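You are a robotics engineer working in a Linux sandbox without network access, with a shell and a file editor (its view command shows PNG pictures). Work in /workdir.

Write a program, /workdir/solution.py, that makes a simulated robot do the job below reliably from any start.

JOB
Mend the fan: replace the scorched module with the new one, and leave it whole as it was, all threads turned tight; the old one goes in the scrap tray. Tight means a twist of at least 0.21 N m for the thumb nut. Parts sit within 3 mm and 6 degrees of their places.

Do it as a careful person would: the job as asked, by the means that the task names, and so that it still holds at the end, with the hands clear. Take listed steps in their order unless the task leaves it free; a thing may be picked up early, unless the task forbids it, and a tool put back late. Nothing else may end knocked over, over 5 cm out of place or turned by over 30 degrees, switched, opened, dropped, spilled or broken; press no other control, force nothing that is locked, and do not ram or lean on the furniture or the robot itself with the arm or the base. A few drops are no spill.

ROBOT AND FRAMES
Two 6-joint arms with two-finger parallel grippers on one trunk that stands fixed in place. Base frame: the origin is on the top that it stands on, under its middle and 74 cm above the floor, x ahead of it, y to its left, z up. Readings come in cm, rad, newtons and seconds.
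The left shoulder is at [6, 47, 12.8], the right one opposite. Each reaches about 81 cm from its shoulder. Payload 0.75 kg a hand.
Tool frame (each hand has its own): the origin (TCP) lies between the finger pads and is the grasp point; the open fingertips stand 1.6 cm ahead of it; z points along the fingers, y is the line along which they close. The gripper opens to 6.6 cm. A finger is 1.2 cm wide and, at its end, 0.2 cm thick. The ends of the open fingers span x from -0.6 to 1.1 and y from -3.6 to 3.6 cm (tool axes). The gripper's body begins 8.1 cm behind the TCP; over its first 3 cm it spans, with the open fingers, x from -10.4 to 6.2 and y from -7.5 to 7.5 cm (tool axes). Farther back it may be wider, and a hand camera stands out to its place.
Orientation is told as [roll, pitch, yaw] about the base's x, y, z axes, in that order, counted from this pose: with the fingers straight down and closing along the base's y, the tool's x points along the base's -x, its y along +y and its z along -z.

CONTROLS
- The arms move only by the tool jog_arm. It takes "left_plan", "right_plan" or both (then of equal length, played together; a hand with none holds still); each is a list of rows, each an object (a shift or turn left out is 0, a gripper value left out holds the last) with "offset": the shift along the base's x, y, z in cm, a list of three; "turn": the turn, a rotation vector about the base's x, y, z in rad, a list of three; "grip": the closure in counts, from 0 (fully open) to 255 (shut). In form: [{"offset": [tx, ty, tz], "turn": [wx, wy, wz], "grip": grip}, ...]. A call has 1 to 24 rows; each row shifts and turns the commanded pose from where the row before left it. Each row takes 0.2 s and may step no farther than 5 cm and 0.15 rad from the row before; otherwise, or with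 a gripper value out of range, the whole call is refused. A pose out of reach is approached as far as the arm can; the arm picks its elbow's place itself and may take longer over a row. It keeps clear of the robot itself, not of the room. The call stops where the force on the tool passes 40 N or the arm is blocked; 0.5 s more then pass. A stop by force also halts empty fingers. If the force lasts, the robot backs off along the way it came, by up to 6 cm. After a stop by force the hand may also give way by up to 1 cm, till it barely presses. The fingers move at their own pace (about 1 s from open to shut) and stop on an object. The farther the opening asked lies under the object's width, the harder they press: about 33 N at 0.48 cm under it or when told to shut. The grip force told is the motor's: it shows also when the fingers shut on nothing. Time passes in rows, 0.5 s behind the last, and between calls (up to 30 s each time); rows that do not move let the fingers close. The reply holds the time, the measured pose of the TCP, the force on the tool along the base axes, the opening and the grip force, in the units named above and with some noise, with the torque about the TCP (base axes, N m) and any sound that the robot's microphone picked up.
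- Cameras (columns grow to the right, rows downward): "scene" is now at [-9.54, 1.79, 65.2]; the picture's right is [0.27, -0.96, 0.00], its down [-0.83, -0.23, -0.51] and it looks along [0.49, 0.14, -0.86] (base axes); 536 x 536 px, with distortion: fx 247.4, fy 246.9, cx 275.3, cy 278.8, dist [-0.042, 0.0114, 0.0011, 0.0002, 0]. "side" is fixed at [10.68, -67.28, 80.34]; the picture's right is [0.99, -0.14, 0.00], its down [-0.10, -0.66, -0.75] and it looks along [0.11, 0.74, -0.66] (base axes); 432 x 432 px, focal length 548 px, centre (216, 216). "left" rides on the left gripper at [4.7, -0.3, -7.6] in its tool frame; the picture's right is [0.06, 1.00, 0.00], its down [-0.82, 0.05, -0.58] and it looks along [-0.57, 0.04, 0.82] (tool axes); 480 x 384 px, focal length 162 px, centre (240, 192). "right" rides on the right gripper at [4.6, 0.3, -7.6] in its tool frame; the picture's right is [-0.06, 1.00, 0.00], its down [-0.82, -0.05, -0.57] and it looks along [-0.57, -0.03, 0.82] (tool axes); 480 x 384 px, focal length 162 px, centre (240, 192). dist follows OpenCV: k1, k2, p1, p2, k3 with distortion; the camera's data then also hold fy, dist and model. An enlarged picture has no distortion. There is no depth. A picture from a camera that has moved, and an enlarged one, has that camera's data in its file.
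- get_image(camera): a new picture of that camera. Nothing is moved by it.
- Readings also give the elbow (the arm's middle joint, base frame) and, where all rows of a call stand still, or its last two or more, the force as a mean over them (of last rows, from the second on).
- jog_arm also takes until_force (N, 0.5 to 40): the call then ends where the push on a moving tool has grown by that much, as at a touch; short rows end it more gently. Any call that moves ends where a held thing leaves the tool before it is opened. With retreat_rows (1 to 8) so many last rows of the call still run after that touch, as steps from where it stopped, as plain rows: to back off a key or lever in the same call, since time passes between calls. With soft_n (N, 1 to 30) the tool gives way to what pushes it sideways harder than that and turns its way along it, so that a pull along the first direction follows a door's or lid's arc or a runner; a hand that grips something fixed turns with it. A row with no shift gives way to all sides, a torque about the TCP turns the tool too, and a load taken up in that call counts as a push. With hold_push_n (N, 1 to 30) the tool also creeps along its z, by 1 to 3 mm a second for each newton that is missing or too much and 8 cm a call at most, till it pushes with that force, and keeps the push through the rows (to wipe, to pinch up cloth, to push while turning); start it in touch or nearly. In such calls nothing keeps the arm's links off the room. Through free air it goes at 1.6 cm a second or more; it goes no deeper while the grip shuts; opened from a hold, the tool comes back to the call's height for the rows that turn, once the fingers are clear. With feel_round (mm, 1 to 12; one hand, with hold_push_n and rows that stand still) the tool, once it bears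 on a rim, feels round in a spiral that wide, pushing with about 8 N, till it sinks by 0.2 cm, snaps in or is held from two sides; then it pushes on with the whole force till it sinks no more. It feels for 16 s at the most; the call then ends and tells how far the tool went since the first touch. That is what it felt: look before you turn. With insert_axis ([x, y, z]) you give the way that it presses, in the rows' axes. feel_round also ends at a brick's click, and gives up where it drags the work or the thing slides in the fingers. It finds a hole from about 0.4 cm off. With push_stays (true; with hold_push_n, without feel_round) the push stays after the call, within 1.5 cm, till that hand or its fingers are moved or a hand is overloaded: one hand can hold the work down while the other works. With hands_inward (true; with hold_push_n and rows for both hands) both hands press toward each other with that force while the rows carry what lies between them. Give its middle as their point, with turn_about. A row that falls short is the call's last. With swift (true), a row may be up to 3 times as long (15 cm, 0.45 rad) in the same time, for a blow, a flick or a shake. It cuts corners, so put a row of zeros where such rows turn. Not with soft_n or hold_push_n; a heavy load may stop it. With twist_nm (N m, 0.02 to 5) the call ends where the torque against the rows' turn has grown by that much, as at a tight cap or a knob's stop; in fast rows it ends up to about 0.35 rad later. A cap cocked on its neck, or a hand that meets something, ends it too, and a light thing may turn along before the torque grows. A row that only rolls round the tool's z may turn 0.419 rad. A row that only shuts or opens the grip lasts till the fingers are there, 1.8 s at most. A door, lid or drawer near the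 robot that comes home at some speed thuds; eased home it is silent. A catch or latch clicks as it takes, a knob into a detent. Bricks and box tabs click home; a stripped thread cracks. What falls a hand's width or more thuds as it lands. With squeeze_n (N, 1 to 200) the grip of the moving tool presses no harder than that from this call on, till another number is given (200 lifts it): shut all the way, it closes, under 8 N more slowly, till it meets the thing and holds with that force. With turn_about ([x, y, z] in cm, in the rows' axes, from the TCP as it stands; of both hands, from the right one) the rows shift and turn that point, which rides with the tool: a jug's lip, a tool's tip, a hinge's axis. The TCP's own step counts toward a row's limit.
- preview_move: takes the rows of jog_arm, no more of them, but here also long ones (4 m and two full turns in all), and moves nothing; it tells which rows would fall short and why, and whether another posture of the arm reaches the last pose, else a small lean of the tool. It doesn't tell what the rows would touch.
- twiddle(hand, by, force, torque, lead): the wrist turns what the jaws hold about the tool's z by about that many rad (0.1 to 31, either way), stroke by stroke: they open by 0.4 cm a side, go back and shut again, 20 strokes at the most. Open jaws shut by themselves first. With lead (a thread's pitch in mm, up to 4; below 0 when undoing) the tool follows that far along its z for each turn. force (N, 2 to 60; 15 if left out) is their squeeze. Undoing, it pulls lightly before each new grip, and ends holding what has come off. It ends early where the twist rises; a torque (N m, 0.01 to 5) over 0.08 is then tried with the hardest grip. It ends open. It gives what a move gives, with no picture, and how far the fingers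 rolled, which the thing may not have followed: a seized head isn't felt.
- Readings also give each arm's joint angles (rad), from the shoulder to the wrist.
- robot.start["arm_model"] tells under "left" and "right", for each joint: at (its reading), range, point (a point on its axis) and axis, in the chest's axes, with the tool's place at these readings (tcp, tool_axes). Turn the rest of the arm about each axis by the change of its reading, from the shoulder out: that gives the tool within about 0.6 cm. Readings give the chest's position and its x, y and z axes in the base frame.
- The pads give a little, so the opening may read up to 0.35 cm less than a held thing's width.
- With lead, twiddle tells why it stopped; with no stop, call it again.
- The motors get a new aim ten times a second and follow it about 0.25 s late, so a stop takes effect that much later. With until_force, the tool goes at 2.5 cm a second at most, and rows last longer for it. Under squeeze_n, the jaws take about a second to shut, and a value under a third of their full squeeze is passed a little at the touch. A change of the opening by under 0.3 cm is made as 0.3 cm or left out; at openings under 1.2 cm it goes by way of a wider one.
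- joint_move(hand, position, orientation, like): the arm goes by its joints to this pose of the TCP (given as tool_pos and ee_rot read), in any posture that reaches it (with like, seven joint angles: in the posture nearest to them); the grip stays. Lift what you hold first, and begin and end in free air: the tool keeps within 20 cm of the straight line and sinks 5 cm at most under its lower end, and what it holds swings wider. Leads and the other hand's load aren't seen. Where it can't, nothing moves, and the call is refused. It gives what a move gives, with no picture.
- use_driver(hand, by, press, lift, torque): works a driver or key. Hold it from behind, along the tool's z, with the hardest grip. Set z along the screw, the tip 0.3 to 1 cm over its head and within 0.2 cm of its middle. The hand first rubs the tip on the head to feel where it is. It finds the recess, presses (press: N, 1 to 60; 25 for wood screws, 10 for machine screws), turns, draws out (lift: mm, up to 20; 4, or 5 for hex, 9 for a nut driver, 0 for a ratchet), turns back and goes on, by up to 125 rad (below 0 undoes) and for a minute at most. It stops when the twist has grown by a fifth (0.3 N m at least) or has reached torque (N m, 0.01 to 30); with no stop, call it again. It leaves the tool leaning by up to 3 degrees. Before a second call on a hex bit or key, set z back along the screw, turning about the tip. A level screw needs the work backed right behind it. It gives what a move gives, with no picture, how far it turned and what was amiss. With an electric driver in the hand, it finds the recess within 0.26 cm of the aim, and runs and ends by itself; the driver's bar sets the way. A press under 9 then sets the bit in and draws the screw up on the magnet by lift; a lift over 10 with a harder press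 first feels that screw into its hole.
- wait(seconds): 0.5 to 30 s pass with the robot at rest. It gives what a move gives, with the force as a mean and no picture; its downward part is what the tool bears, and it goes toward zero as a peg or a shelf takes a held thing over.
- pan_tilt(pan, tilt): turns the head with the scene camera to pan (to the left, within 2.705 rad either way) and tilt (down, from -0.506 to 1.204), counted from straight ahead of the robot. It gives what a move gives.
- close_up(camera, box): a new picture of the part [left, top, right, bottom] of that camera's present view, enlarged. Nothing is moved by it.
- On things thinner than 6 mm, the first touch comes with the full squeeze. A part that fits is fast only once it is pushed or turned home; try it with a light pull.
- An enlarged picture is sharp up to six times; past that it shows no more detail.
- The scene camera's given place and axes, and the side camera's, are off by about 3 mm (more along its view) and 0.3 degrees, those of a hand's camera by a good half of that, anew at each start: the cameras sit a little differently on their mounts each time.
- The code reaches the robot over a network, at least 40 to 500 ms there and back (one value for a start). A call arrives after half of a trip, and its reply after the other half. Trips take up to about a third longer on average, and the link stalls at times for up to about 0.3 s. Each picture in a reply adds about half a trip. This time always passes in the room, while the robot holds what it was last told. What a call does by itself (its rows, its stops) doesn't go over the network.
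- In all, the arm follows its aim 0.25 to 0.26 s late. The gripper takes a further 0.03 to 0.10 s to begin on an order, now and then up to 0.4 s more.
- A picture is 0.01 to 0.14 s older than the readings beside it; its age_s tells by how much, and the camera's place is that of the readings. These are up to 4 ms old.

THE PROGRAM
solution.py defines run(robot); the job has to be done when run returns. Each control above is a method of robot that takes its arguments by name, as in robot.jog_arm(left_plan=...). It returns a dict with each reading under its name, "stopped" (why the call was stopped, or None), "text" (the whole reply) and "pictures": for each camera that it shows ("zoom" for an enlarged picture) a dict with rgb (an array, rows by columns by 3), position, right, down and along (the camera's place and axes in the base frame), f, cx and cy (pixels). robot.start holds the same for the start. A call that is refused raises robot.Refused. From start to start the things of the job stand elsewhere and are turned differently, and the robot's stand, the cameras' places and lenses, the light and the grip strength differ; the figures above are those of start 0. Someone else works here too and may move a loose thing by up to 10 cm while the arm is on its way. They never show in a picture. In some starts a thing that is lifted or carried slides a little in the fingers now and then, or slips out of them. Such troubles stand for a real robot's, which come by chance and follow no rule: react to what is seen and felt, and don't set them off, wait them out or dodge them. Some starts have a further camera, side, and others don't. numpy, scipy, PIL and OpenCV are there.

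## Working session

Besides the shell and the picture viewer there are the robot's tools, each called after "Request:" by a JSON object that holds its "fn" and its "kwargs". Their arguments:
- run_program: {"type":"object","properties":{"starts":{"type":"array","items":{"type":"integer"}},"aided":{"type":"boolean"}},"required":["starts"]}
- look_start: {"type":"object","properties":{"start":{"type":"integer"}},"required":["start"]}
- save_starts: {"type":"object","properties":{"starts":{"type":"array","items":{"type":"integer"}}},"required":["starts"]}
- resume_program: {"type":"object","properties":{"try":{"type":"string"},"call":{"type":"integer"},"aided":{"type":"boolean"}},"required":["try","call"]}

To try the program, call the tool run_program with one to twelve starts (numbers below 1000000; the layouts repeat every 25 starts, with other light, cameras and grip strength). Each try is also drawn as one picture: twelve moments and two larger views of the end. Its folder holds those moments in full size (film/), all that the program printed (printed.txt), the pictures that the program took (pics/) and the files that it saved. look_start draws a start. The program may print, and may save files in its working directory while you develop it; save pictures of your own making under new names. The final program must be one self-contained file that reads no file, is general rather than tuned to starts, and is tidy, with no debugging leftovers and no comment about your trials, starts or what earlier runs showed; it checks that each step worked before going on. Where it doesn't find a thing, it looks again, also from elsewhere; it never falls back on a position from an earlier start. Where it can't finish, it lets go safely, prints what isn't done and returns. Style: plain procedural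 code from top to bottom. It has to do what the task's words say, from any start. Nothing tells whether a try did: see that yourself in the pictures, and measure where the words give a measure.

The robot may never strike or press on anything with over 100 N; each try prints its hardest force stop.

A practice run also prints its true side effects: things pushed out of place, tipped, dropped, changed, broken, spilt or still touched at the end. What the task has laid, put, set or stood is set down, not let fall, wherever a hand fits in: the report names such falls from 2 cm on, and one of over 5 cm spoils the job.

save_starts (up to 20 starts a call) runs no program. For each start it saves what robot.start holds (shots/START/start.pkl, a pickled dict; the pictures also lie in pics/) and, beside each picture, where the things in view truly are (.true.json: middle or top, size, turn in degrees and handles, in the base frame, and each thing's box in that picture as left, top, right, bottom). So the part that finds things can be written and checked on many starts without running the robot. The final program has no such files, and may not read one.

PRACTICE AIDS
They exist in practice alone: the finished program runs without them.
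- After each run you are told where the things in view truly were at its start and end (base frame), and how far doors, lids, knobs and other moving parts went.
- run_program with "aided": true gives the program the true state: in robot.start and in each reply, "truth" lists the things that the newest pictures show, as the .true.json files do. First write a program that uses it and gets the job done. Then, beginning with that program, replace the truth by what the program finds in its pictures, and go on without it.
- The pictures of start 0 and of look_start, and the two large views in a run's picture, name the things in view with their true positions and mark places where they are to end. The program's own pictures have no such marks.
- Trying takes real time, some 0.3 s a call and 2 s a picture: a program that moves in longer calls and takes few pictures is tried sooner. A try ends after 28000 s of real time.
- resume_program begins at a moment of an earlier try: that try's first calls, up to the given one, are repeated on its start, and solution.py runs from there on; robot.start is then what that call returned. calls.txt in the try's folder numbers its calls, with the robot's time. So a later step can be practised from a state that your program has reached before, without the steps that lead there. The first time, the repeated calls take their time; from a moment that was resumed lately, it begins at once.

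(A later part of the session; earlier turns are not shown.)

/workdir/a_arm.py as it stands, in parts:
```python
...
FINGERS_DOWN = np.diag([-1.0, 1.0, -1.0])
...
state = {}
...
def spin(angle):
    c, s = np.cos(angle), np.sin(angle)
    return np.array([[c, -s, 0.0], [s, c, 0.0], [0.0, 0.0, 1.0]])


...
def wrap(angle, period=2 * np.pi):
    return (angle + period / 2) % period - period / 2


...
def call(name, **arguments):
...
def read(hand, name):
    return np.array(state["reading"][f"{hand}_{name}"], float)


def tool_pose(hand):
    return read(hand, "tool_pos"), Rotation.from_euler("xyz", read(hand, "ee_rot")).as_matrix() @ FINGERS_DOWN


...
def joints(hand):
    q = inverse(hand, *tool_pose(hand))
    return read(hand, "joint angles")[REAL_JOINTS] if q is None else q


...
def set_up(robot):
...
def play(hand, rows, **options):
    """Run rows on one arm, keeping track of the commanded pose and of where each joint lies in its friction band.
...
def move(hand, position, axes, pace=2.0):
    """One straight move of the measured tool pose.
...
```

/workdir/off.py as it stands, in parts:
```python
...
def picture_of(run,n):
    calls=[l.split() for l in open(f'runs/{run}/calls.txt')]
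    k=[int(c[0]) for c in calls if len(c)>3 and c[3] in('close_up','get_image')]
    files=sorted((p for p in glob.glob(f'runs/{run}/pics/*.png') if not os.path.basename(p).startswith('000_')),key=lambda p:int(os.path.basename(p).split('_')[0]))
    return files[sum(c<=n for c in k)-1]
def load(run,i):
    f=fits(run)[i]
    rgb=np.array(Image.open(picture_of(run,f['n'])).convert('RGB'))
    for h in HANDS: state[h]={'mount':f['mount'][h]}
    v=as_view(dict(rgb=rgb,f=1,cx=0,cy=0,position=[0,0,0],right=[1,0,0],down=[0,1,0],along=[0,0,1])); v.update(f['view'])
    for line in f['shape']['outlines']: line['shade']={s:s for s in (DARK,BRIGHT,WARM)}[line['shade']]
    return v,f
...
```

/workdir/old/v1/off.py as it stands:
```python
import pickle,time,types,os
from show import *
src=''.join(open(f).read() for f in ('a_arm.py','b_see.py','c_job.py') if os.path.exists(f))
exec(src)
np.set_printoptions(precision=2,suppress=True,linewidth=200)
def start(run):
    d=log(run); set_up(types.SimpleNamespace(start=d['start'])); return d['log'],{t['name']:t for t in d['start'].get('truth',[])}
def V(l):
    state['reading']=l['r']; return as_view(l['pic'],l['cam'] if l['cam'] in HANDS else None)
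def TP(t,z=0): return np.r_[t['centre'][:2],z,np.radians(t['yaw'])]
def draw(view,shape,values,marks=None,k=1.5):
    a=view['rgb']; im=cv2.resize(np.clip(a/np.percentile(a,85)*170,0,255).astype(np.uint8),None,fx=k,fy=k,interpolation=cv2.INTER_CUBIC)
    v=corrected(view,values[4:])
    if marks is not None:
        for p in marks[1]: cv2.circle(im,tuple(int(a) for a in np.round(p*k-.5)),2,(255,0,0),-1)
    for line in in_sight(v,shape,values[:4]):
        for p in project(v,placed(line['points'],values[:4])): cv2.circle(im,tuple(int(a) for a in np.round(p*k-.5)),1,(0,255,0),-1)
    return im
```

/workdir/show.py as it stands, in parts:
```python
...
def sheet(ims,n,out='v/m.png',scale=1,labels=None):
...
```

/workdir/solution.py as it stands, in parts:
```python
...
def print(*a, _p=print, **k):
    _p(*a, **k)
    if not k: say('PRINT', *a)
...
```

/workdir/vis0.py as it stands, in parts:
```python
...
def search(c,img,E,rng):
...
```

```bash
cd /workdir && cat dbg.py; cat tr.sh mv.sh mk.sh; cat off.py; ls runs | tail -30
```

```text
import pickle, time, os, traceback
np.set_printoptions(precision=2, suppress=True, linewidth=200)
TRUTH, FITS, D = {}, [], dict(n=0, depth=0)
OUT = open('trace.txt', 'w'); LOG = open('moves.txt', 'w')
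def say(*a):
    print(f"{D['n']:4d} {state['reading']['t']:6.1f}", ' ' * D['depth'], *a, file=OUT, flush=True)
def tru(*names):
    return ' '.join(f"{n.split()[-1] if 'module' not in n else n[:3]}={TRUTH[n].get('centre')}/{TRUTH[n].get('yaw')}" for n in names if n in TRUTH)
ALL = ('stove fan foot', 'stove fan head', 'thumb nut', 'new module', 'scorched module')
_call = call
def call(name, **arguments):
    D['n'] += 1
    reply = _call(name, **arguments)
    for t in reply.get('truth') or []: TRUTH[t['name']] = t
    if 'left_tool_pos' in reply:
        h = 'right' if 'right_plan' in arguments else 'left'
        rows = arguments.get(h + '_plan', [])
        LOG.write(f"{D['n']} {reply['t']} {name} {len(rows)} d {np.sum([r.get('offset', [0,0,0]) for r in rows], axis=0)} p {read(h,'tool_pos')} q6 {read(h,'joint angles')[6]} F {read(h,'contact_force')} Tz {read(h,'wrist_torque')[2]} w {read(h,'grip_width')}\n"); LOG.flush()
    extra = [l for l in reply.get('text', '').split('\n') if not l.startswith(('left_', 'right_', 'chest', 'head pan', 't:'))]
    if reply.get('stopped'): say('STOP', name, reply['stopped'][:150])
    elif name == 'jog_arm' and 'sound' in reply.get('text', ''): say('SOUND', extra)
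    return reply
_play = play
JL = []
def play(hand, rows, **o):
    ok = False
    try:
        r = _play(hand, rows, **o); ok = not r
        return r
    finally:
        q = joints(hand)
        JL.append(dict(n=D['n'], hand=hand, ok=ok, q=q, aim=inverse(hand, *state[hand]['aim']), J=forward(hand, q)[2], F=read(hand, 'contact_force'), T=read(hand, 'wrist_torque'),
                       rows=len(rows), grip='grip' in rows[0], held=state[hand]['held'] and state[hand]['held']['name'], lean=state[hand]['lean'].copy(), t=state['reading']['t']))
_fit = fit
def fit(view, shape, prior, doubt, *a):
    values, score, share = _fit(view, shape, prior, doubt, *a)
    d = values - prior
    say(f"fit#{len(FITS)} {len(shape['outlines'])} at", values[:3], f"d(mm) {d[:3]*10} dyaw {np.degrees(d[3]):.1f} tilt {np.degrees(values[4:])} sc {score:.2f} sh {share:.2f}")
    v = {k: x for k, x in view.items() if k not in ('rgb', 'grey', 'warm')}
    if v.get('held'): v['held'] = dict(v['held'])
    FITS.append(dict(n=D['n'], view=v, shape=shape, prior=prior.copy(), doubt=doubt, args=a, values=values.copy(), score=score, share=share,
                     mount={h: state[h]['mount'] for h in HANDS}, truth=dict(TRUTH)))
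    return values, score, share
def _wrap(name, show=None, enter=True):
    f = globals()[name]
    def g(*a, **k):
        if enter: say('>', name, *[x['name'] for x in a if isinstance(x, dict) and 'name' in x])
        D['depth'] += 1
        try: r = f(*a, **k)
        finally: D['depth'] -= 1
        if show: say('<', name, show(r, *a))
        return r
    globals()[name] = g
def _pose(h): return f"tcp {read(h,'tool_pos')} F {read(h,'contact_force')} Tz {read(h,'wrist_torque')[2]}"
_guesses = guesses
def guesses(site):
    for p in _guesses(site):
        say('guess', site['name'], p, tru(*ALL) if site['place'] is not None else ''); yield p
_candidates = candidates
VIEWS = []
def candidates(view, shape, middle, reach):
    VIEWS.append(dict(n=D['n'], view={k: x for k, x in view.items() if k not in ('rgb', 'grey', 'warm', 'held')}, shape=shape, middle=middle, reach=reach, truth=dict(TRUTH), mount={h: state[h]['mount'] for h in HANDS}))
    say('search', view['hand'] or 'scene', middle[:2], reach)
    return _candidates(view, shape, middle, reach)
_roll = roll
def roll(hand, angle, step, **o):
    r = _roll(hand, angle, step, **o)
    if abs(angle) < 0.1: say(f"step {angle:.3f} q6 {joints(hand)[5]:.3f} Tz {read(hand,'wrist_torque')[2]} Fz {read(hand,'contact_force')[2]} z {read(hand,'tool_pos')[2]}", tru('stove fan foot', 'thumb nut'))
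    return r
_wrap('bear_down', lambda r, h, f: f"{r:.1f} " + _pose(h), False)
_wrap('free_spot', lambda r, *a: r, False)
_wrap('calibrate', lambda r, h, f: f"wrist {np.degrees(state[h]['wrist_error'])} mount {10*(state[h]['mount'][0]-state[h]['told_mount'][0])} {np.degrees(rotvec(state[h]['mount'][1].T@state[h]['told_mount'][1]))}")
_wrap('lower', lambda r, h, p, *a: f"left {r:.2f} side {10*(read(h,'tool_pos')-p)[:2]} " + _pose(h), False)
_wrap('lift', lambda r, h, p, *a: f"side {10*(read(h,'tool_pos')-p)[:2]} " + _pose(h), False)
_wrap('grasp', lambda r, h, p, *a: f"{p['name']} w {read(h,'grip_width')} " + _pose(h) + ' ' + tru('stove fan foot', 'thumb nut'), False)
_wrap('turn_nut', lambda r, h, n, *a: f"{r} q6 {joints(h)[5]:.2f} seat {n['seat']:.2f} " + _pose(h), False)
_wrap('lies_at', lambda r, *a: r, False)
_wrap('recover', lambda r, *a: tru(*ALL))
_wrap('tighten', lambda r, *a: f"{r} " + tru('stove fan foot', 'thumb nut'))
for _n in ('take', 'set_down', 'put_on_stud', 'unscrew', 'screw_down', 'shift_fan'): _wrap(_n, lambda r, *a: tru(*ALL))
def print(*a, _p=print, **k):
    _p(*a, **k)
    if not k: say('PRINT', *a)
_run = run
def run(robot):
    try: _run(robot)
    except Exception: print(traceback.format_exc()[-400:])
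    say('END', tru(*ALL))
    pickle.dump(VIEWS, open('views.pkl', 'wb')); pickle.dump(FITS, open('fits.pkl', 'wb')); pickle.dump(JL, open('joints.pkl', 'wb'))
#!/bin/sh
# usage: tr.sh run from_call to_call [grep-out]
awk -v a=$2 -v b=$3 '$1+0>=a && $1+0<=b' runs/$1/trace.txt | grep -v -E "${4:-zzzz}" | sed -E 's/^ *([0-9]+) +[0-9.]+/\1/; s/thumb nut //; s/  */ /g; s/\[ /[/g; s/ \]/]/g; s/, /,/g; s/ d\(mm\)/ d/' | cut -c1-${W:-150}
#!/bin/sh
# usage: mv.sh run from to
awk -v a=$2 -v b=$3 '$1+0>=a && $1+0<=b' runs/$1/moves.txt | grep -v close_up | sed -E 's/^([0-9]+) [0-9.]+ jog_arm/\1/; s/  */ /g; s/\[ /[/g; s/ \]/]/g'
cat a_arm.py b_see.py c_job.py dbg.py > solution.py
import pickle,time,types,os,glob
from show import *
exec(''.join(open(f).read() for f in ('a_arm.py','b_see.py','c_job.py')))
np.set_printoptions(precision=2,suppress=True,linewidth=200)
_F={}
def fits(run):
    if run not in _F: _F[run]=pickle.load(open(f'runs/{run}/fits.pkl','rb'))
    return _F[run]
def picture_of(run,n):
    calls=[l.split() for l in open(f'runs/{run}/calls.txt')]
    k=[int(c[0]) for c in calls if len(c)>3 and c[3] in('close_up','get_image')]
    files=sorted((p for p in glob.glob(f'runs/{run}/pics/*.png') if not os.path.basename(p).startswith('000_')),key=lambda p:int(os.path.basename(p).split('_')[0]))
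    return files[sum(c<=n for c in k)-1]
def load(run,i):
    f=fits(run)[i]
    rgb=np.array(Image.open(picture_of(run,f['n'])).convert('RGB'))
    for h in HANDS: state[h]={'mount':f['mount'][h]}
    v=as_view(dict(rgb=rgb,f=1,cx=0,cy=0,position=[0,0,0],right=[1,0,0],down=[0,1,0],along=[0,0,1])); v.update(f['view'])
    for line in f['shape']['outlines']: line['shade']={s:s for s in (DARK,BRIGHT,WARM)}[line['shade']]
    return v,f
def refit(v,f,shape=None): return fit(v,shape or f['shape'],f['prior'],f['doubt'],*f['args'])
def draw(view,shape,values,k=1):
    a=view['rgb']; im=cv2.resize((np.clip(a/np.percentile(a,92),0,1)**.75*235).astype(np.uint8),None,fx=k,fy=k,interpolation=cv2.INTER_CUBIC)
    v=tilted(view,values[4:])
    for line in in_sight(v,shape,values):
        if line['exact']:
            for p in edges_near(v,line,values,.1)[1]: cv2.circle(im,tuple(int(a) for a in np.round(p*k-.5)),2,(255,0,0),-1)
        for p in project(v,placed(line['points'],values)): cv2.circle(im,tuple(int(a) for a in np.round(p*k-.5)),1,(0,255,0),-1)
    return im
def show(items,n=4,again=False,scale=1):
    ims=[];lab=[]
    for run,i in items:
        v,f=load(run,i); x,sc,sh=refit(v,f) if again else (f['values'],f['score'],f['share'])
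        ims.append(draw(v,f['shape'],x)); lab.append(f'{run} #{i} sc {sc:.2f} sh {sh:.2f}')
    sheet(ims,n,labels=lab,scale=scale)
if __name__=='__main__':
    import sys
    items=[]
    for a in sys.argv[1:]:
        if '_' in a: run=a.replace('_','_start')
        else: items.append((run,int(a)))
    show(items,min(4,len(items)),scale=.9)
015_start12
015_start15
015_start16
015_start19
015_start2
015_start22
015_start23
015_start3
015_start5
016_start0
016_start16
017_start0
017_start16
017_start2
017_start7
018_start0
018_start16
018_start4
018_start7
019_start0
020_start0
020_start16
020_start28
020_start36
020_start4
020_start44
020_start49
020_start7
021_start16
022_start16
```

```bash
cd /workdir && cat runs/020_start4/printed.txt | head -30; W=170 ./tr.sh 020_start4 0 330 'fit#|search' | head -90
```

```text
Trouble: the thumb nut does not come off
Trouble: the thumb nut does not come off
Trouble: the thumb nut does not come off
Trouble: the thumb nut does not come off
Trouble: the thumb nut does not come off
Trouble: the thumb nut does not come off
Not done: take the thumb nut off; take the head off; put the scorched module in the tray; put the new module on; put the head back; put the thumb nut back; tighten the thumb nut; stand the fan in its place; check the mended fan
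7 guess fan [33.3 -0.1 0. 3.84] 
13 guess new module [32.08 -13.5 0. 0.] 
16 guess scrap tray [28.32 23.3 0. 1.68] 
16 > calibrate fan
59 < calibrate wrist [0.87 -0.58 0.22] mount [-0.2 0.34 1.74] [-0.04 0.12 -0.]
59 > shift_fan thumb nut
73 < grasp w 2.96 tcp [33.1 -0.05 13.63] F [-4.1 -5. 0.] Tz -0.01 foot=[32.8,0.0,6.1]/-140.0 nut=[32.8,0.0,12.0]/-140.0
79 < lift side [0.9 -2.] tcp [33.19 -0.25 14.34] F [1.1 3. -11.8] Tz 0.07
86 < lower left 1.64 side [-1.21 -1.] tcp [30.98 -3.7 13.79] F [-6.2 -11.6 -9.5] Tz 0.01
87 < shift_fan foot=[30.6,-3.8,6.1]/-140.0 head=[29.5,-2.5,9.0]/-140.0 nut=[30.6,-3.8,12.0]/-141.0 new=[32.2,-13.6,1.7]/-92.0 sco=[30.6,-3.8,6.5]/-140.0
87 > calibrate fan
118 < calibrate wrist [0.87 -0.55 0.22] mount [-0.25 0.46 1.75] [-0.02 0.1 0.]
123 < free_spot [16.42 -11.98 0. 1.28]
123 > unscrew thumb nut
145 < grasp w 2.98 tcp [30.82 -4.27 13.08] F [6.3 11.2 0.7] Tz -0.04 foot=[30.6,-3.8,6.1]/-140.0 nut=[30.6,-3.8,12.0]/-141.0
147 < bear_down 14.4 tcp [30.82 -4.29 13.08] F [5.4 8.9 14.3] Tz 0.06
151 < turn_nut False q6 -2.69 seat 11.25 tcp [30.4 -4.46 13.11] F [-3.4 -7.1 -0.2] Tz -0.07
152 < lift side [0. 0.] tcp [30.35 -4.49 13.14] F [-1.3 -1.9 -0.3] Tz -0.03
153 step -0.010 q6 -2.686 Tz 0.01 Fz -2.6 z 13.13 foot=[30.4,-4.1,6.1]/-140.0 nut=[30.4,-4.1,12.1]/168.0
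171 < grasp w 2.94 tcp [30.64 -4.16 13.14] F [-6.7 -12.4 0.1] Tz 0.05 foot=[30.4,-4.1,6.1]/-140.0 nut=[30.4,-4.1,12.1]/168.0
172 < bear_down 10.0 tcp [30.65 -4.17 13.14] F [0.6 0.1 13.7] Tz 0.01
176 < turn_nut False q6 -2.70 seat 11.25 tcp [30.92 -4. 13.16] F [7.2 10.9 6.7] Tz -0.05
177 < lift side [0. 0.] tcp [30.94 -3.96 13.13] F [4.7 7.2 2.1] Tz -0.03
178 step -0.005 q6 -2.694 Tz 0.03 Fz 3.1 z 12.95 foot=[30.6,-3.9,6.1]/-139.0 nut=[30.6,-3.9,12.2]/118.0
190 < grasp w 2.93 tcp [30.73 -4.12 13.18] F [-2.9 -5.2 -0.8] Tz -0.01 foot=[30.5,-3.9,6.1]/-139.0 nut=[30.5,-3.9,12.2]/118.0
192 < bear_down 12.5 tcp [30.74 -4.13 13.18] F [-1.8 -4.7 14.7] Tz 0.0
196 < turn_nut False q6 -2.70 seat 11.25 tcp [30.74 -4.1 13.2] F [3.8 5.7 8.3] Tz -0.06
197 < lift side [0. 0.] tcp [30.81 -4.15 13.2] F [2.4 2.8 1.1] Tz 0.02
198 step 0.000 q6 -2.702 Tz 0.0 Fz 2.0 z 13.06 foot=[30.5,-3.9,6.1]/-139.0 nut=[30.5,-3.9,12.3]/67.0
216 < grasp w 2.98 tcp [30.78 -4.13 13.62] F [-1.8 -3.8 -0.1] Tz 0.06 foot=[30.6,-3.9,6.1]/-139.0 nut=[30.6,-3.9,12.3]/67.0
218 < bear_down 12.6 tcp [30.78 -4.14 13.62] F [1.6 0.5 16.8] Tz 0.06
222 < turn_nut False q6 -2.70 seat 11.25 tcp [30.75 -4.06 13.63] F [0.1 1. 7.6] Tz -0.05
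223 < lift side [0. 0.] tcp [30.84 -4.12 13.62] F [1. 3.3 2.2] Tz 0.0
224 step 0.001 q6 -2.706 Tz 0.01 Fz 2.3 z 13.52 foot=[30.6,-3.8,6.1]/-139.0 nut=[30.6,-3.8,12.3]/15.0
242 < grasp w 2.98 tcp [30.87 -4.06 13.45] F [4.7 7.4 -0.5] Tz 0.03 foot=[30.7,-3.8,6.1]/-139.0 nut=[30.7,-3.8,12.3]/15.0
245 < bear_down 23.3 tcp [30.88 -4.09 13.44] F [3.1 6.6 19.8] Tz -0.04
249 < turn_nut False q6 -2.69 seat 11.25 tcp [30.84 -4.07 13.41] F [7.7 14.4 2.9] Tz -0.04
250 < lift side [0. 0.] tcp [30.89 -4.02 13.36] F [3.6 7.9 2.4] Tz -0.01
251 step -0.011 q6 -2.689 Tz -0.02 Fz -5.3 z 13.5 foot=[30.7,-3.8,6.1]/-139.0 nut=[30.7,-3.8,12.4]/-36.0
269 < grasp w 2.93 tcp [31.01 -4.25 13.36] F [-6.4 -10.4 0.] Tz -0.01 foot=[30.8,-3.8,6.1]/-139.0 nut=[30.8,-3.8,12.4]/-36.0
271 < bear_down 15.5 tcp [31.03 -4.26 13.35] F [-4.4 -5.5 16.8] Tz -0.01
275 < turn_nut False q6 -2.70 seat 11.25 tcp [30.91 -4.1 13.27] F [-1.7 -1. 4.9] Tz -0.05
276 < lift side [0. 0.] tcp [30.87 -4.16 13.27] F [2.4 2.1 1.1] Tz 0.03
277 step 0.002 q6 -2.704 Tz -0.04 Fz -0.4 z 13.29 foot=[30.8,-3.8,6.1]/-139.0 nut=[30.8,-3.8,12.5]/-86.0
295 < grasp w 2.91 tcp [31.16 -4.35 13.35] F [2.6 4.7 -1.] Tz -0.01 foot=[31.0,-3.8,6.1]/-139.0 nut=[31.0,-3.8,12.5]/-87.0
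298 < bear_down 23.7 tcp [31.18 -4.37 13.32] F [-3.8 -5.5 15.8] Tz 0.07
302 < turn_nut False q6 -2.70 seat 11.25 tcp [30.79 -4.43 13.16] F [4.1 9.6 0.1] Tz -0.03
303 < lift side [0. 0.] tcp [31.1 -4.37 13.6] F [7.4 13.2 1.] Tz -0.07
304 step 0.000 q6 -2.700 Tz -0.06 Fz 0.8 z 13.6 foot=[30.9,-4.0,6.1]/-138.0 nut=[30.9,-4.0,12.6]/-144.0
322 < grasp w 2.96 tcp [31.15 -4.71 13.35] F [-6.6 -10.5 0.1] Tz -0.01 foot=[31.0,-4.0,6.1]/-138.0 nut=[31.0,-4.0,12.6]/-144.0
323 < bear_down 10.0 tcp [31.16 -4.72 13.35] F [-0.3 -0.3 14.6] Tz -0.03
327 < turn_nut False q6 -2.71 seat 11.25 tcp [30.88 -4.71 13.29] F [-3.9 -4.7 4.2] Tz -0.02
328 < lift side [0. 0.] tcp [30.94 -4.75 13.29] F [2.9 5.1 2.4] Tz 0.02
329 step 0.012 q6 -2.722 Tz -0.02 Fz 0.5 z 13.3 foot=[31.0,-4.3,6.1]/-135.0 nut=[31.0,-4.3,12.6]/163.0
```

```bash
cd /workdir && cat runs/020_start28/printed.txt | head; grep -n -E "PRINT|STOP" runs/020_start28/trace.txt | head -5; n=$(grep -E "STOP|PRINT" runs/020_start28/trace.txt | head -1 | awk '{print $1}'); W=190 ./tr.sh 020_start28 $((n-45)) $((n+12)); ./mv.sh 020_start28 $((n-22)) $((n+8))
```

```text
Trouble: the fingers have missed the new module
Trouble: stopped in row 3 (left hand): the force on the tool passed its limit at 44 N (the readings are from after the stop); the commanded pose is now the measured one
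Trouble: the left arm cannot reach [5.  5.5 2. ]
Trouble: the left arm cannot reach [5.  8.7 4.1]
Trouble: the left arm cannot reach [5.1 8.8 4.1]
Trouble: the left arm cannot reach [5.1 8.8 4.1]
Not done: put the new module on; put the head back; put the thumb nut back; tighten the thumb nut; stand the fan in its place; check the mended fan
Trouble: the left arm cannot reach [5.1 8.8 4.1]
Trouble: the left arm cannot reach [5.1 8.8 4.1]
Trouble: the left arm cannot reach [5.1 8.8 4.1]
104: 352  471.2  PRINT Trouble: the fingers have missed the new module
113: 397  536.0   STOP jog_arm stopped in row 3 (left hand): the force on the tool passed its limit at 44 N (the readings are from after the stop); the commanded pose is now the mea
114: 397  536.0  PRINT Trouble: stopped in row 3 (left hand): the force on the tool passed its limit at 44 N (the readings are from after the stop); the commanded pose is now the measured one
123: 442  594.7  PRINT Trouble: the left arm cannot reach [5.  5.5 2. ]
125: 443  596.7  PRINT Trouble: the left arm cannot reach [5.  8.7 4.1]
307 fit#25 1 at [-0.07 0.02 -1.24] d [-0.71 0.21 -0.2] dyaw 0.5 tilt [0.01 0.45] sc 0.86 sh 0.96
308 fit#26 2 at [22.89 34.38 0.11] d [-0.32 2.81 1.06] dyaw -0.5 tilt [-0. -0.] sc 0.73 sh 0.98
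308 > set_down
311 fit#27 1 at [-0.07 0.02 -1.24] d [-0.02 -0.01 0.06] dyaw -0.0 tilt [0.02 0.12] sc 0.74 sh 1.00
316 < lower left 0.02 side [0.33 0.12] tcp [22.98 34.34 3.06] F [1.6 0.1 3.9] Tz 0.0
323 < lower left 1.50 side [1.93 -1.38] tcp [23.14 34.19 2.04] F [0.4 -0.3 10.5] Tz 0.05
328 < lift side [1.53 -0.78] tcp [23.1 34.25 5.64] F [-1.4 1.4 -4.3] Tz 0.02
329 fit#28 1 at [22.79 33.7 0.52] d [-1.01 -6.77 0.29] dyaw -0.2 tilt [-0. -0.] sc 0.88 sh 1.00
329 < lies_at True
329 < set_down foot=[10.4,20.3,6.1]/-144.0 head=[27.0,59.2,2.2]/35.0 nut=[30.0,47.5,0.8]/89.0 new=[5.9,7.3,1.7]/-119.0 sco=[23.0,33.6,0.7]/-27.0
329 > take new module
335 fit#29 2 at [5.81 7.89 0.62] d [1.11 6.66 6.15] dyaw -2.2 tilt [0.11 0.15] sc 0.97 sh 1.00
338 fit#30 2 at [5.84 7.82 0.52] d [0.29 -0.71 -0.91] dyaw -0.1 tilt [0.13 0.21] sc 0.96 sh 1.00
345 fit#31 2 at [5.87 7.81 0.5] d [0.3 -0.13 -0.21] dyaw 0.0 tilt [0.15 0.27] sc 0.95 sh 1.00
352 PRINT Trouble: the fingers have missed the new module
352 > recover
330 1 d [0 0 0] p [23.08 34.27 5.66] q6 0.131 F [-1.7 1.6 -1.6] Tz 0.01 w 6.19
331 7 d [-0.49 0.39 12.85] p [22.56 34.49 18.06] q6 0.14 F [1.4 0.5 -5.] Tz 0.04 w 6.19
332 17 d [-16.89 -27.17 0.27] p [6.01 7.47 18.37] q6 1.051 F [-0.2 8.9 -3.7] Tz -0.01 w 6.19
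333 4 d [-0.31 -0.18 -3.79] p [5.82 7.05 15.16] q6 1.051 F [0. -1.5 4.9] Tz 0.0 w 6.19
334 1 d [0.01 0.24 0.62] p [5.69 7.21 14.76] q6 1.054 F [-0.2 -11.6 1.2] Tz 0.01 w 6.19
336 9 d [0.13 0.38 -9.71] p [5.71 7.67 6.07] q6 1.018 F [-0.1 -0.3 3.] Tz -0.03 w 6.19
337 1 d [0.19 0.21 -0.2] p [5.9 7.86 5.86] q6 1.007 F [-0.9 -1. 2.9] Tz -0.04 w 6.19
339 3 d [-0.15 -0.09 -2.68] p [5.94 7.71 4.19] q6 1.012 F [1.1 -1.1 5.4] Tz 0.05 w 6.17
340 2 d [-0.1 0.12 -1.01] p [5.96 7.72 4.06] q6 1.012 F [1.1 0.1 7.3] Tz 0.05 w 6.16
341 1 d [-0.2 0.13 -0.87] p [5.96 7.72 4.05] q6 1.012 F [0.7 -0.4 6.4] Tz 0.05 w 6.16
342 1 d [-0.11 0.15 -0.85] p [5.96 7.72 4.05] q6 1.012 F [0.7 -0.8 5.7] Tz 0.06 w 6.16
343 1 d [-0.11 0.17 -0.84] p [5.96 7.72 4.05] q6 1.012 F [-0.1 0.1 6.] Tz 0.07 w 6.16
344 1 d [-0.11 0.19 -0.83] p [5.96 7.72 4.05] q6 1.012 F [0. -0.4 6.3] Tz 0.05 w 6.16
346 1 d [-0.07 0.2 -0.85] p [5.96 7.72 4.05] q6 1.012 F [0.8 -0.9 6.3] Tz 0.01 w 6.16
347 1 d [-0.07 0.22 -0.84] p [5.97 7.72 4.05] q6 1.012 F [0.5 -0.6 6.4] Tz 0.04 w 6.16
348 1 d [-0.08 0.24 -0.82] p [5.97 7.72 4.05] q6 1.012 F [0.6 -0.5 6.5] Tz 0.0 w 6.16
349 1 d [-0.08 0.26 -0.81] p [5.97 7.72 4.05] q6 1.012 F [0.6 0.2 6.9] Tz 0.01 w 6.16
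350 1 d [-0.07 0.28 -0.8] p [5.97 7.72 4.05] q6 1.012 F [0.9 0.7 6.2] Tz 0.04 w 6.16
351 1 d [-0.07 0.3 -0.79] p [5.97 7.72 4.05] q6 1.012 F [0.9 0.3 6.9] Tz 0.05 w 6.16
352 1 d [0 0 0] p [5.97 7.75 3.95] q6 1.007 F [0.2 -2.1 6.3] Tz 0.0 w 0.0
353 1 d [0 0 0] p [6.15 7.77 3.94] q6 1.004 F [0.3 -0.9 0.6] Tz -0.06 w 1.6
354 1 d [-0.41 -0.94 1.7] p [5.62 7.42 4.71] q6 1.014 F [-0.6 0.7 -4.1] Tz -0.03 w 1.6
355 1 d [0.61 0.73 0.49] p [5.9 7.51 5.34] q6 1.009 F [-0.2 -10.7 -4.3] Tz 0.12 w 1.6
356 1 d [0.04 -0.52 1.03] p [5.99 7.47 5.95] q6 1.007 F [-0.3 -1.1 -6.4] Tz 0.1 w 1.6
357 1 d [-0. 0.7 0.47] p [6.04 7.57 6.79] q6 1.011 F [0. -10. -3.4] Tz -0.02 w 1.6
358 1 d [-0.21 -0.56 1.04] p [6.05 7.47 7.4] q6 1.012 F [1. -1.6 -6.4] Tz 0.0 w 1.6
359 1 d [-0.08 0.12 0.74] p [6.04 7.56 8.2] q6 1.012 F [1.1 -0.8 -6.] Tz -0.03 w 1.6
360 1 d [-0.06 0.02 0.73] p [6.04 7.6 8.94] q6 1.007 F [1.1 -1.7 -6.3] Tz -0.03 w 1.6
```

```bash
cd /workdir && ls runs/020_start28 runs/020_start28/film; sed -n '338,345p' runs/020_start28/calls.txt | cut -c1-250; python - <<'E'
from off import *
ims=[np.array(Image.open(picture_of('020_start28',n)).convert('RGB')) for n in (335,338,345)]
import glob
ims+= [np.array(Image.open(p).convert('RGB')) for p in sorted(glob.glob('runs/020_start28/pics/000_s*.png'))]
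sheet(ims,3,scale=0.9)
E
```

```text
runs/020_start28:
calls.txt
film
film.png
fits.pkl
joints.pkl
moves.txt
pics
printed.txt
solution.py
trace.txt
views.pkl

runs/020_start28/film:
00_0s.png
01_25s.png
02_52s.png
03_92s.png
04_129s.png
05_162s.png
06_226s.png
07_286s.png
08_380s.png
09_503s.png
10_560s.png
11_609s.png
338 456.5 s close_up
339 458.1 s jog_arm
340 459.3 s jog_arm
341 460.3 s jog_arm
342 461.2 s jog_arm
343 462.2 s jog_arm
344 463.2 s jog_arm
345 463.4 s close_up
```

View /workdir/v/m.png

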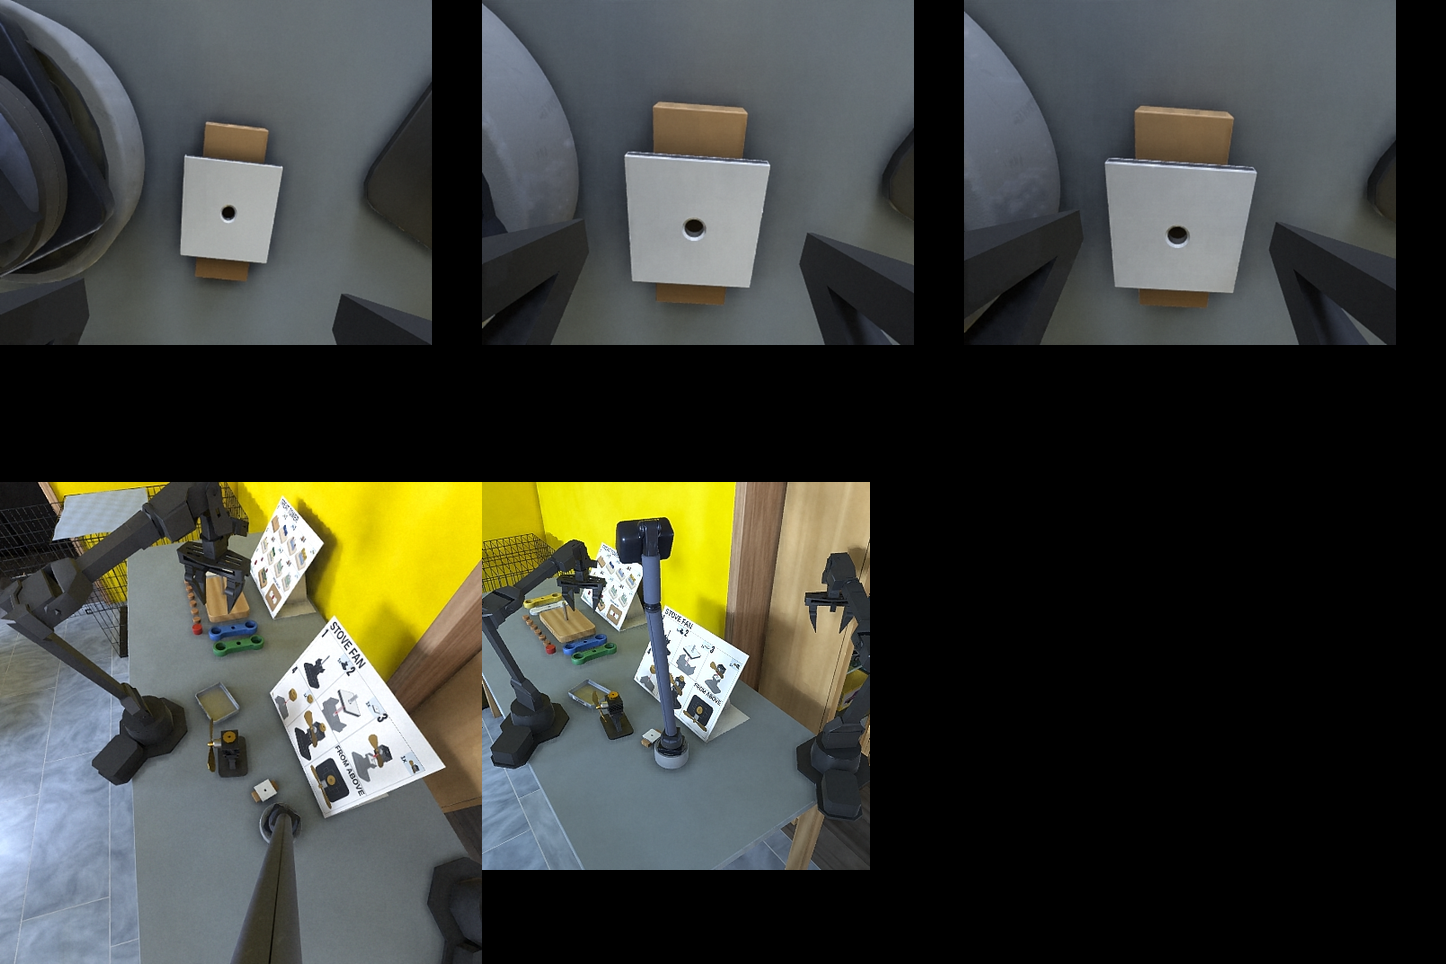

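```bash
cd /workdir && python - <<'E'
import json,glob,numpy as np
for s in range(25):
    T={}
    for f in glob.glob(f'shots/{s}/**/*.true.json',recursive=True):
        d=json.load(open(f)); d=d if isinstance(d,list) else d.get('things',d)
        for t in d: T[t['name']]=t
    if s==0: print({k:(v.get('centre'),v.get('size'),v.get('yaw')) for k,v in T.items() if any(w in k for w in('rest','module','foot','tray','leaf','sheet','card'))})
    m=np.array(T['new module']['centre'][:2]); f=np.array(T['stove fan foot']['centre'][:2])
    rest=[v for k,v in T.items() if 'rest' in k][0]
    tray=[v for k,v in T.items() if 'tray' in k and 'scrap' in k][0]
    t=np.array(tray['centre'][:2])
    rel=(rest['yaw']-np.degrees(np.arctan2(m[1],m[0]))+90)%180-90
    print(s,'mod',m,'r %.1f'%np.linalg.norm(m),'rest yaw vs radial %.0f'%rel,'to fan %.1f'%np.linalg.norm(m-f),'| fan',f,'r %.1f'%np.linalg.norm(f),'| tray r %.1f to fan %.1f'%(np.linalg.norm(t),np.linalg.norm(t-f)))
E
cat > /tmp/prev.py <<'E'
def run(robot):
    set_up(robot)
    hand='left'
    p,r=tool_pose(hand); print(p)
    yaw0=read(hand,'ee_rot')[2]
    for k in range(4):
        a=wrap(k*np.pi/2)
        a=wrap(joints(hand)[5]+a)-joints(hand)[5]
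        rows=[{'offset':[0,0,18.5-p[2]]},{'offset':[5.9-p[0],7.8-p[1],0],'turn':[0,0,a]}]+[{'offset':[0,0,-2]}]*8
        rep=robot.preview_move(left_plan=rows)
        print(k,{k:v for k,v in rep.items() if k!='pictures'})
E
cat a_arm.py /tmp/prev.py > solution.py
```

```text
{'stove fan foot': ([30.6, 17.6, 6.1], [12.4, 8.4, 12.2], -104.0), 'new module': ([13.4, 6.2, 1.7], [4.4, 4.4, 0.6], -118.0), 'scrap tray': ([13.3, 28.8, 1.1], [13.0, 10.0, 2.2], -146.0), 'stove fan leaflet': ([36.7, -8.6, 13.3], [42.0, 19.3, 26.5], -134.0)}Traceback (most recent call last):
  File "<stdin>", line 9, in <module>
IndexError: list index out of range
```

Request:
{"fn": "resume_program", "kwargs": {"try": "020_start28", "call": 335}}

```text
start 28: the program ran to its end; ended at 454 s after 6 calls; force stops 0; side effects: none; picture: runs/023_start28/film.png
truly, at the start (base frame, cm): stove fan foot middle [10.1, 20.5, 6.1], turned -145.0 degrees; new module middle [5.9, 7.3, 1.7], turned -119.0 degrees; stove fan head middle [9.1, 21.9, 9.0], turned -145.0 degrees; thumb nut middle [10.1, 20.5, 12.0], turned -145.0 degrees; scrap top [23.2, 34.3, 0.4], turned -117.0 degrees; left curio cabinet left door middle [50.7, -62.7, 26.0], turned to 0.0 degrees (shut 0.0, open 100.0); scrap tray middle [23.2, 34.3, 1.1], turned -117.0 degrees; green swivel arm middle [49.1, 42.1, 1.2], turned -45.0 degrees; model car middle [55.5, -52.7, 9.0], turned 120.0 degrees; blue swivel arm middle [55.5, 48.4, 1.2], turned -45.0 degrees; left cabinet third shelf left car rear wheel middle [58.4, -57.6, 7.4], turned to 0.0 degrees (shut 0.0, open 360.0); stove fan leaflet middle [28.7, -0.3, 13.3], turned -132.0 degrees; tower knob middle [48.7, 61.0, 1.2], turned -135.0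 degrees
truly, at the end (base frame, cm): stove fan foot middle [10.4, 20.3, 6.1], turned -144.0 degrees; new module middle [5.9, 7.3, 1.7], turned -119.0 degrees; stove fan head middle [27.0, 59.2, 2.2], turned 35.0 degrees; thumb nut middle [30.0, 47.5, 0.8], turned 89.0 degrees; scorched module middle [23.0, 33.6, 0.7], turned -27.0 degrees; scrap top [23.2, 33.6, 0.4], turned -117.0 degrees; module rest middle [5.9, 7.3, 0.7], turned -119.0 degrees; stove fan leaflet middle [28.7, -0.3, 13.3], turned -132.0 degrees; left curio cabinet left door middle [50.7, -62.7, 26.0], turned to 0.0 degrees (shut 0.0, open 100.0); scrap tray middle [23.2, 33.6, 1.1], turned -117.0 degrees; model car middle [55.5, -52.7, 9.0], turned 120.0 degrees; left cabinet third shelf left car rear wheel middle [58.4, -57.6, 7.4], turned to 0.0 degrees (shut 0.0, open 360.0)
truly, parts that move: left curio cabinet left door turns from 0 (shut) to 100 (open) degrees: 0 at the start, 0 to 0 on the way, 0 at the end; left cabinet third shelf left car rear wheel turns from 0 (shut) to 360 (open) degrees: 0 at the start, 0 to 0 on the way, 0 at the end
[ 5.67  7.22 14.76]
0 {'stopped': None, 'text': 'every row is in reach', 'every row is in reach': ''}
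1 {'stopped': None, 'text': 'every row is in reach', 'every row is in reach': ''}
2 {'stopped': None, 'text': "left hand would fall short: row 10 (row 10: the arm would meet the robot's body; short by 0.4 cm and 0.0 rad; no clear posture reaches the last pose from here; it does with the tool turned by [-0.244, -0.07, -0.017] rad about the base axes)", 'left hand would fall short': "row 10 (row 10: the arm would meet the robot's body; short by 0.4 cm and 0.0 rad; no clear posture reaches the last pose from here; it does with the tool turned by [-0.244, -0.07, -0.017] rad about the base axes)"}
3 {'stopped': None, 'text': "left hand would fall short: row 9, 10 (row 9: the arm would meet the robot's body; short by 1.5 cm and 0.0 rad; no clear posture reaches the last pose from here; it does with the tool turned by [0.122, 0.227, 0.0] rad about the base axes)", 'left hand would fall short': "row 9, 10 (row 9: the arm would meet the robot's body; short by 1.5 cm and 0.0 rad; no clear posture reaches the last pose from here; it does with the tool turned by [0.122, 0.227, 0.0] rad about the base axes)"}
```

```bash
cd /workdir && python - <<'E'
import json,glob,numpy as np
for s in range(25):
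    T={}
    for f in glob.glob(f'shots/{s}/**/*.true.json',recursive=True):
        d=json.load(open(f)); d=d if isinstance(d,list) else d.get('things',d)
        for t in d: T[t['name']]=t
    try:
        m=np.array(T['new module']['centre'][:2]); f=np.array(T['stove fan foot']['centre'][:2])
        t=np.array(T['scrap tray']['centre'][:2]); l=T['stove fan leaflet']
    except KeyError as e: print(s,e); continue
    rel=(T['new module']['yaw']-np.degrees(np.arctan2(m[1],m[0]))+90)%180-90
    print(s,'mod',m,'r %.1f'%np.linalg.norm(m),'yaw vs radial %.0f'%rel,'to fan %.1f'%np.linalg.norm(m-f),'| fan',f,'r %.1f'%np.linalg.norm(f),'| tray r %.1f to fan %.1f'%(np.linalg.norm(t),np.linalg.norm(t-f)), '| leaf',l['centre'][:2],l['yaw'])
E
cat > /tmp/prev.py <<'E'
def run(robot):
    set_up(robot)
    hand='left'
    def go(rows):
        rep=call('jog_arm',left_plan=rows)
        print(read(hand,'tool_pos'),read(hand,'contact_force'),[l for l in rep['text'].split('\n') if not l.startswith(('left_', 'right_', 'chest', 'head pan', 't:'))], [k for k in rep if not k.startswith(('left_','right_'))])
    go([{'offset':[0.13/9,0.38/9,-9.71/9]}]*9)
    go([{'offset':[0.19,0.21,-0.2]}])
    go([{'offset':[-0.05,-0.03,-0.9]}]*3)
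    for i in range(2): go([{'offset':[-0.1,0.12,-1.0]}])
    for i in range(4): go([{'offset':[0.15,0.25,0]}]);go([{'offset':[0,0,-0.7]}])
    go([{'offset':[0,0,2]}]*5)
E
cat a_arm.py /tmp/prev.py > solution.py
```

```text
0 mod [13.4  6.2] r 14.8 yaw vs radial 37 to fan 20.6 | fan [30.6 17.6] r 35.3 | tray r 31.7 to fan 20.6 | leaf [36.7, -8.6] -134.0
1 mod [7.  5.5] r 8.9 yaw vs radial 21 to fan 16.9 | fan [16.2 19.7] r 25.5 | tray r 42.1 to fan 16.6 | leaf [38.5, 0.3] -136.0
2 'stove fan leaflet'
3 'stove fan leaflet'
4 mod [ 32.2 -13.6] r 35.0 yaw vs radial -69 to fan 13.6 | fan [32.8  0. ] r 32.8 | tray r 36.9 to fan 23.9 | leaf [60.5, 13.9] -92.0
5 'stove fan leaflet'
6 mod [14.3 11. ] r 18.0 yaw vs radial -5 to fan 14.1 | fan [28.4 11.3] r 30.6 | tray r 46.3 to fan 24.1 | leaf [42.8, -0.8] -136.0
7 mod [ 9.3 12.3] r 15.4 yaw vs radial -18 to fan 14.3 | fan [22.8  7.6] r 24.0 | tray r 44.3 to fan 28.3 | leaf [38.4, -4.9] -134.0
8 mod [ 5.6 10.9] r 12.3 yaw vs radial -27 to fan 17.6 | fan [22.6 15.4] r 27.3 | tray r 45.7 to fan 18.4 | leaf [24.1, -9.0] -136.0
9 mod [ 7.6 11.1] r 13.5 yaw vs radial -34 to fan 18.1 | fan [25.6  9.6] r 27.3 | tray r 35.3 to fan 20.0 | leaf [36.3, -7.8] -133.0
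10 mod [ 1.1 11.6] r 11.7 yaw vs radial -49 to fan 22.8 | fan [23.8 13.4] r 27.3 | tray r 25.8 to fan 16.3 | leaf [38.3, -0.2] -128.0
11 'stove fan leaflet'
12 mod [10.2  6.2] r 11.9 yaw vs radial 18 to fan 19.5 | fan [27.7 14.7] r 31.4 | tray r 30.7 to fan 20.6 | leaf [39.4, -1.4] -134.0
13 mod [11.2  7.4] r 13.4 yaw vs radial 30 to fan 18.9 | fan [28.3 15.4] r 32.2 | tray r 31.3 to fan 17.6 | leaf [33.3, -10.0] -134.0
14 mod [7.2 6.9] r 10.0 yaw vs radial 11 to fan 15.7 | fan [19.8 16.3] r 25.6 | tray r 43.1 to fan 19.4 | leaf [29.6, -5.9] -146.0
15 mod [8.9 4.3] r 9.9 yaw vs radial -14 to fan 15.4 | fan [23.4  9.4] r 25.2 | tray r 40.4 to fan 23.7 | leaf [33.2, -9.4] -139.0
16 mod [ 0.  13.7] r 13.7 yaw vs radial -45 to fan 15.1 | fan [11. 24.] r 26.4 | tray r 42.5 to fan 22.8 | leaf [21.2, -6.9] -137.0
17 mod [ 6.  12.2] r 13.6 yaw vs radial -41 to fan 17.4 | fan [23.1  8.9] r 24.8 | tray r 44.7 to fan 28.0 | leaf [29.9, -10.6] -133.0
18 mod [9.9 9.2] r 13.5 yaw vs radial 7 to fan 15.2 | fan [25.1  9.1] r 26.7 | tray r 30.2 to fan 16.2 | leaf [38.2, -6.1] -134.0
19 'stove fan leaflet'
20 mod [4.8 7.8] r 9.2 yaw vs radial -16 to fan 19.1 | fan [23.3 12.7] r 26.5 | tray r 38.4 to fan 19.8 | leaf [27.9, -8.9] -135.0
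21 mod [8.1 9.4] r 12.4 yaw vs radial -17 to fan 16.5 | fan [24.6  9.7] r 26.4 | tray r 34.7 to fan 20.8 | leaf [37.9, -6.8] -135.0
22 mod [14.9  0.4] r 14.9 yaw vs radial 69 to fan 15.7 | fan [13.5 16. ] r 20.9 | tray r 46.3 to fan 25.8 | leaf [28.7, -14.8] -135.0
23 mod [11.1  8.3] r 13.9 yaw vs radial 32 to fan 12.6 | fan [15.6 20.1] r 25.4 | tray r 47.5 to fan 22.1 | leaf [24.6, -5.5] -143.0
24 mod [10.  7.] r 12.2 yaw vs radial 7 to fan 13.1 | fan [22.2  2.1] r 22.3 | tray r 37.9 to fan 24.4 | leaf [38.3, -7.2] -135.0
```

Request:
{"fn": "resume_program", "kwargs": {"try": "020_start28", "call": 335}}

```text
start 28: the program ran to its end; ended at 470 s after 16 calls; force stops 0; side effects: none; picture: runs/024_start28/film.png
truly, at the start (base frame, cm): stove fan foot middle [10.1, 20.5, 6.1], turned -145.0 degrees; new module middle [5.9, 7.3, 1.7], turned -119.0 degrees; stove fan head middle [9.1, 21.9, 9.0], turned -145.0 degrees; thumb nut middle [10.1, 20.5, 12.0], turned -145.0 degrees; scrap top [23.2, 34.3, 0.4], turned -117.0 degrees; left curio cabinet left door middle [50.7, -62.7, 26.0], turned to 0.0 degrees (shut 0.0, open 100.0); scrap tray middle [23.2, 34.3, 1.1], turned -117.0 degrees; green swivel arm middle [49.1, 42.1, 1.2], turned -45.0 degrees; model car middle [55.5, -52.7, 9.0], turned 120.0 degrees; blue swivel arm middle [55.5, 48.4, 1.2], turned -45.0 degrees; left cabinet third shelf left car rear wheel middle [58.4, -57.6, 7.4], turned to 0.0 degrees (shut 0.0, open 360.0); stove fan leaflet middle [28.7, -0.3, 13.3], turned -132.0 degrees; tower knob middle [48.7, 61.0, 1.2], turned -135.0 degrees
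truly, at the end (base frame, cm): stove fan foot middle [10.4, 20.3, 6.1], turned -144.0 degrees; new module middle [6.1, 8.0, 1.7], turned -121.0 degrees; stove fan head middle [27.0, 59.2, 2.2], turned 35.0 degrees; thumb nut middle [30.0, 47.5, 0.8], turned 89.0 degrees; scorched module middle [23.0, 33.6, 0.7], turned -27.0 degrees; scrap top [23.2, 33.6, 0.4], turned -117.0 degrees; module rest middle [5.9, 7.4, 0.7], turned -119.0 degrees; stove fan leaflet middle [28.7, -0.3, 13.3], turned -132.0 degrees; left curio cabinet left door middle [50.7, -62.7, 26.0], turned to 0.0 degrees (shut 0.0, open 100.0); scrap tray middle [23.2, 33.6, 1.1], turned -117.0 degrees; model car middle [55.5, -52.7, 9.0], turned 120.0 degrees; left cabinet third shelf left car rear wheel middle [58.4, -57.6, 7.4], turned to 0.0 degrees (shut 0.0, open 360.0)
truly, parts that move: left curio cabinet left door turns from 0 (shut) to 100 (open) degrees: 0 at the start, 0 to 0 on the way, 0 at the end; left cabinet third shelf left car rear wheel turns from 0 (shut) to 360 (open) degrees: 0 at the start, 0 to 0 on the way, 0 at the end
 far as the arm can: row 1 (row 1: the arm would meet the robot's body; short by 1.1 cm and 0.0 rad)", "left joints allow a turn about the tool's z of: [1.396, 0.0]"] ['stopped', 'text', 't', 'left hand out of reach, approached as far as the arm can', "left joints allow a turn about the tool's z of", 'chest position', 'chest axes', 'head pan, tilt', 'pictures']
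[5.94 8.04 3.9 ] [-0.2 -3.8  1.5] ["left joints allow a turn about the tool's z of: [1.396, -1.92]"] ['stopped', 'text', 't', "left joints allow a turn about the tool's z of", 'chest position', 'chest axes', 'head pan, tilt', 'pictures']
[5.94 7.94 3.6 ] [0.2 0.8 6.8] ["left joints allow a turn about the tool's z of: [1.396, 0.0]"] ['stopped', 'text', 't', "left joints allow a turn about the tool's z of", 'chest position', 'chest axes', 'head pan, tilt', 'pictures']
[6.02 8.31 3.24] [-0.3 -4.6  3.2] ["left joints allow a turn about the tool's z of: [1.396, -1.92]"] ['stopped', 'text', 't', "left joints allow a turn about the tool's z of", 'chest position', 'chest axes', 'head pan, tilt', 'pictures']
[6.07 8.38 2.79] [ 0.1 -0.6  4.9] ["left joints allow a turn about the tool's z of: [1.396, -1.92]"] ['stopped', 'text', 't', "left joints allow a turn about the tool's z of", 'chest position', 'chest axes', 'head pan, tilt', 'pictures']
[6.12 8.56 2.58] [-0.4 -2.6  3.8] ["left joints allow a turn about the tool's z of: [1.396, -1.92]"] ['stopped', 'text', 't', "left joints allow a turn about the tool's z of", 'chest position', 'chest axes', 'head pan, tilt', 'pictures']
[6.17 8.52 2.19] [-0.1  0.3  5.5] ["left joints allow a turn about the tool's z of: [1.396, 0.0]"] ['stopped', 'text', 't', "left joints allow a turn about the tool's z of", 'chest position', 'chest axes', 'head pan, tilt', 'pictures']
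[6.28 8.67 2.01] [-0.5 -7.6  8.1] ["left joints allow a turn about the tool's z of: [1.396, -1.92]"] ['stopped', 'text', 't', "left joints allow a turn about the tool's z of", 'chest position', 'chest axes', 'head pan, tilt', 'pictures']
[6.27 8.65 2.02] [-0.8 -0.3 20.2] ["left joints allow a turn about the tool's z of: [0.175, 0.0]"] ['stopped', 'text', 't', "left joints allow a turn about the tool's z of", 'chest position', 'chest axes', 'head pan, tilt', 'pictures']
[ 6.2   9.12 10.02] [-0.3 -1.5 -5.6] ["left joints allow a turn about the tool's z of: [4.014, -1.92]"] ['stopped', 'text', 't', "left joints allow a turn about the tool's z of", 'chest position', 'chest axes', 'head pan, tilt', 'pictures']
```

```bash
cd /workdir && cat > /tmp/prev.py <<'E'
import re
def run(robot):
    set_up(robot)
    hand='left'
    move(hand,np.array([14.,16,18.5]),spin(-0.5)@FINGERS_DOWN)
    for opening in (6.2,5.0):
      play(hand,[{'grip':int(255*(1-opening/6.6))}])
      p,r=state[hand]['aim']
      yaw0=np.arctan2(*(r@FINGERS_DOWN)[1::-1,0])
      for name,rel,lean in (('rail',-90,0),('rail2',90,0),('cam',0,0),('rail+20',-70,0),('rail-20',-110,0),('rail lean5',-90,5),('rail lean10',-90,10)):
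        out=[]
        for rad in (8,8.5,9,9.5,10,10.5,11):
            d=np.radians(50); goal=np.array([rad*np.cos(d),rad*np.sin(d),12.0]); yaw=d+np.radians(rel)
            a=wrap(yaw-yaw0)
            a=wrap(joints(hand)[5]+a)-joints(hand)[5]
            rows=[{'offset':[goal[0]-p[0],goal[1]-p[1],0],'turn':[0,0,a]},{'turn':(np.radians(lean)*np.array([-np.sin(d),np.cos(d),0])).tolist(),'offset':[0,0,12-p[2]]}]+[{'offset':[0,0,-0.5]}]*20
            t=robot.preview_move(left_plan=rows)['text']
            m=re.search(r'row (\d+)',t)
            out.append('ok' if not m else '%.1f'%(12-0.5*(int(m.group(1))-3)))
        print(opening,name,out)
E
cat a_arm.py /tmp/prev.py > solution.py
```

```text
(no output)
```

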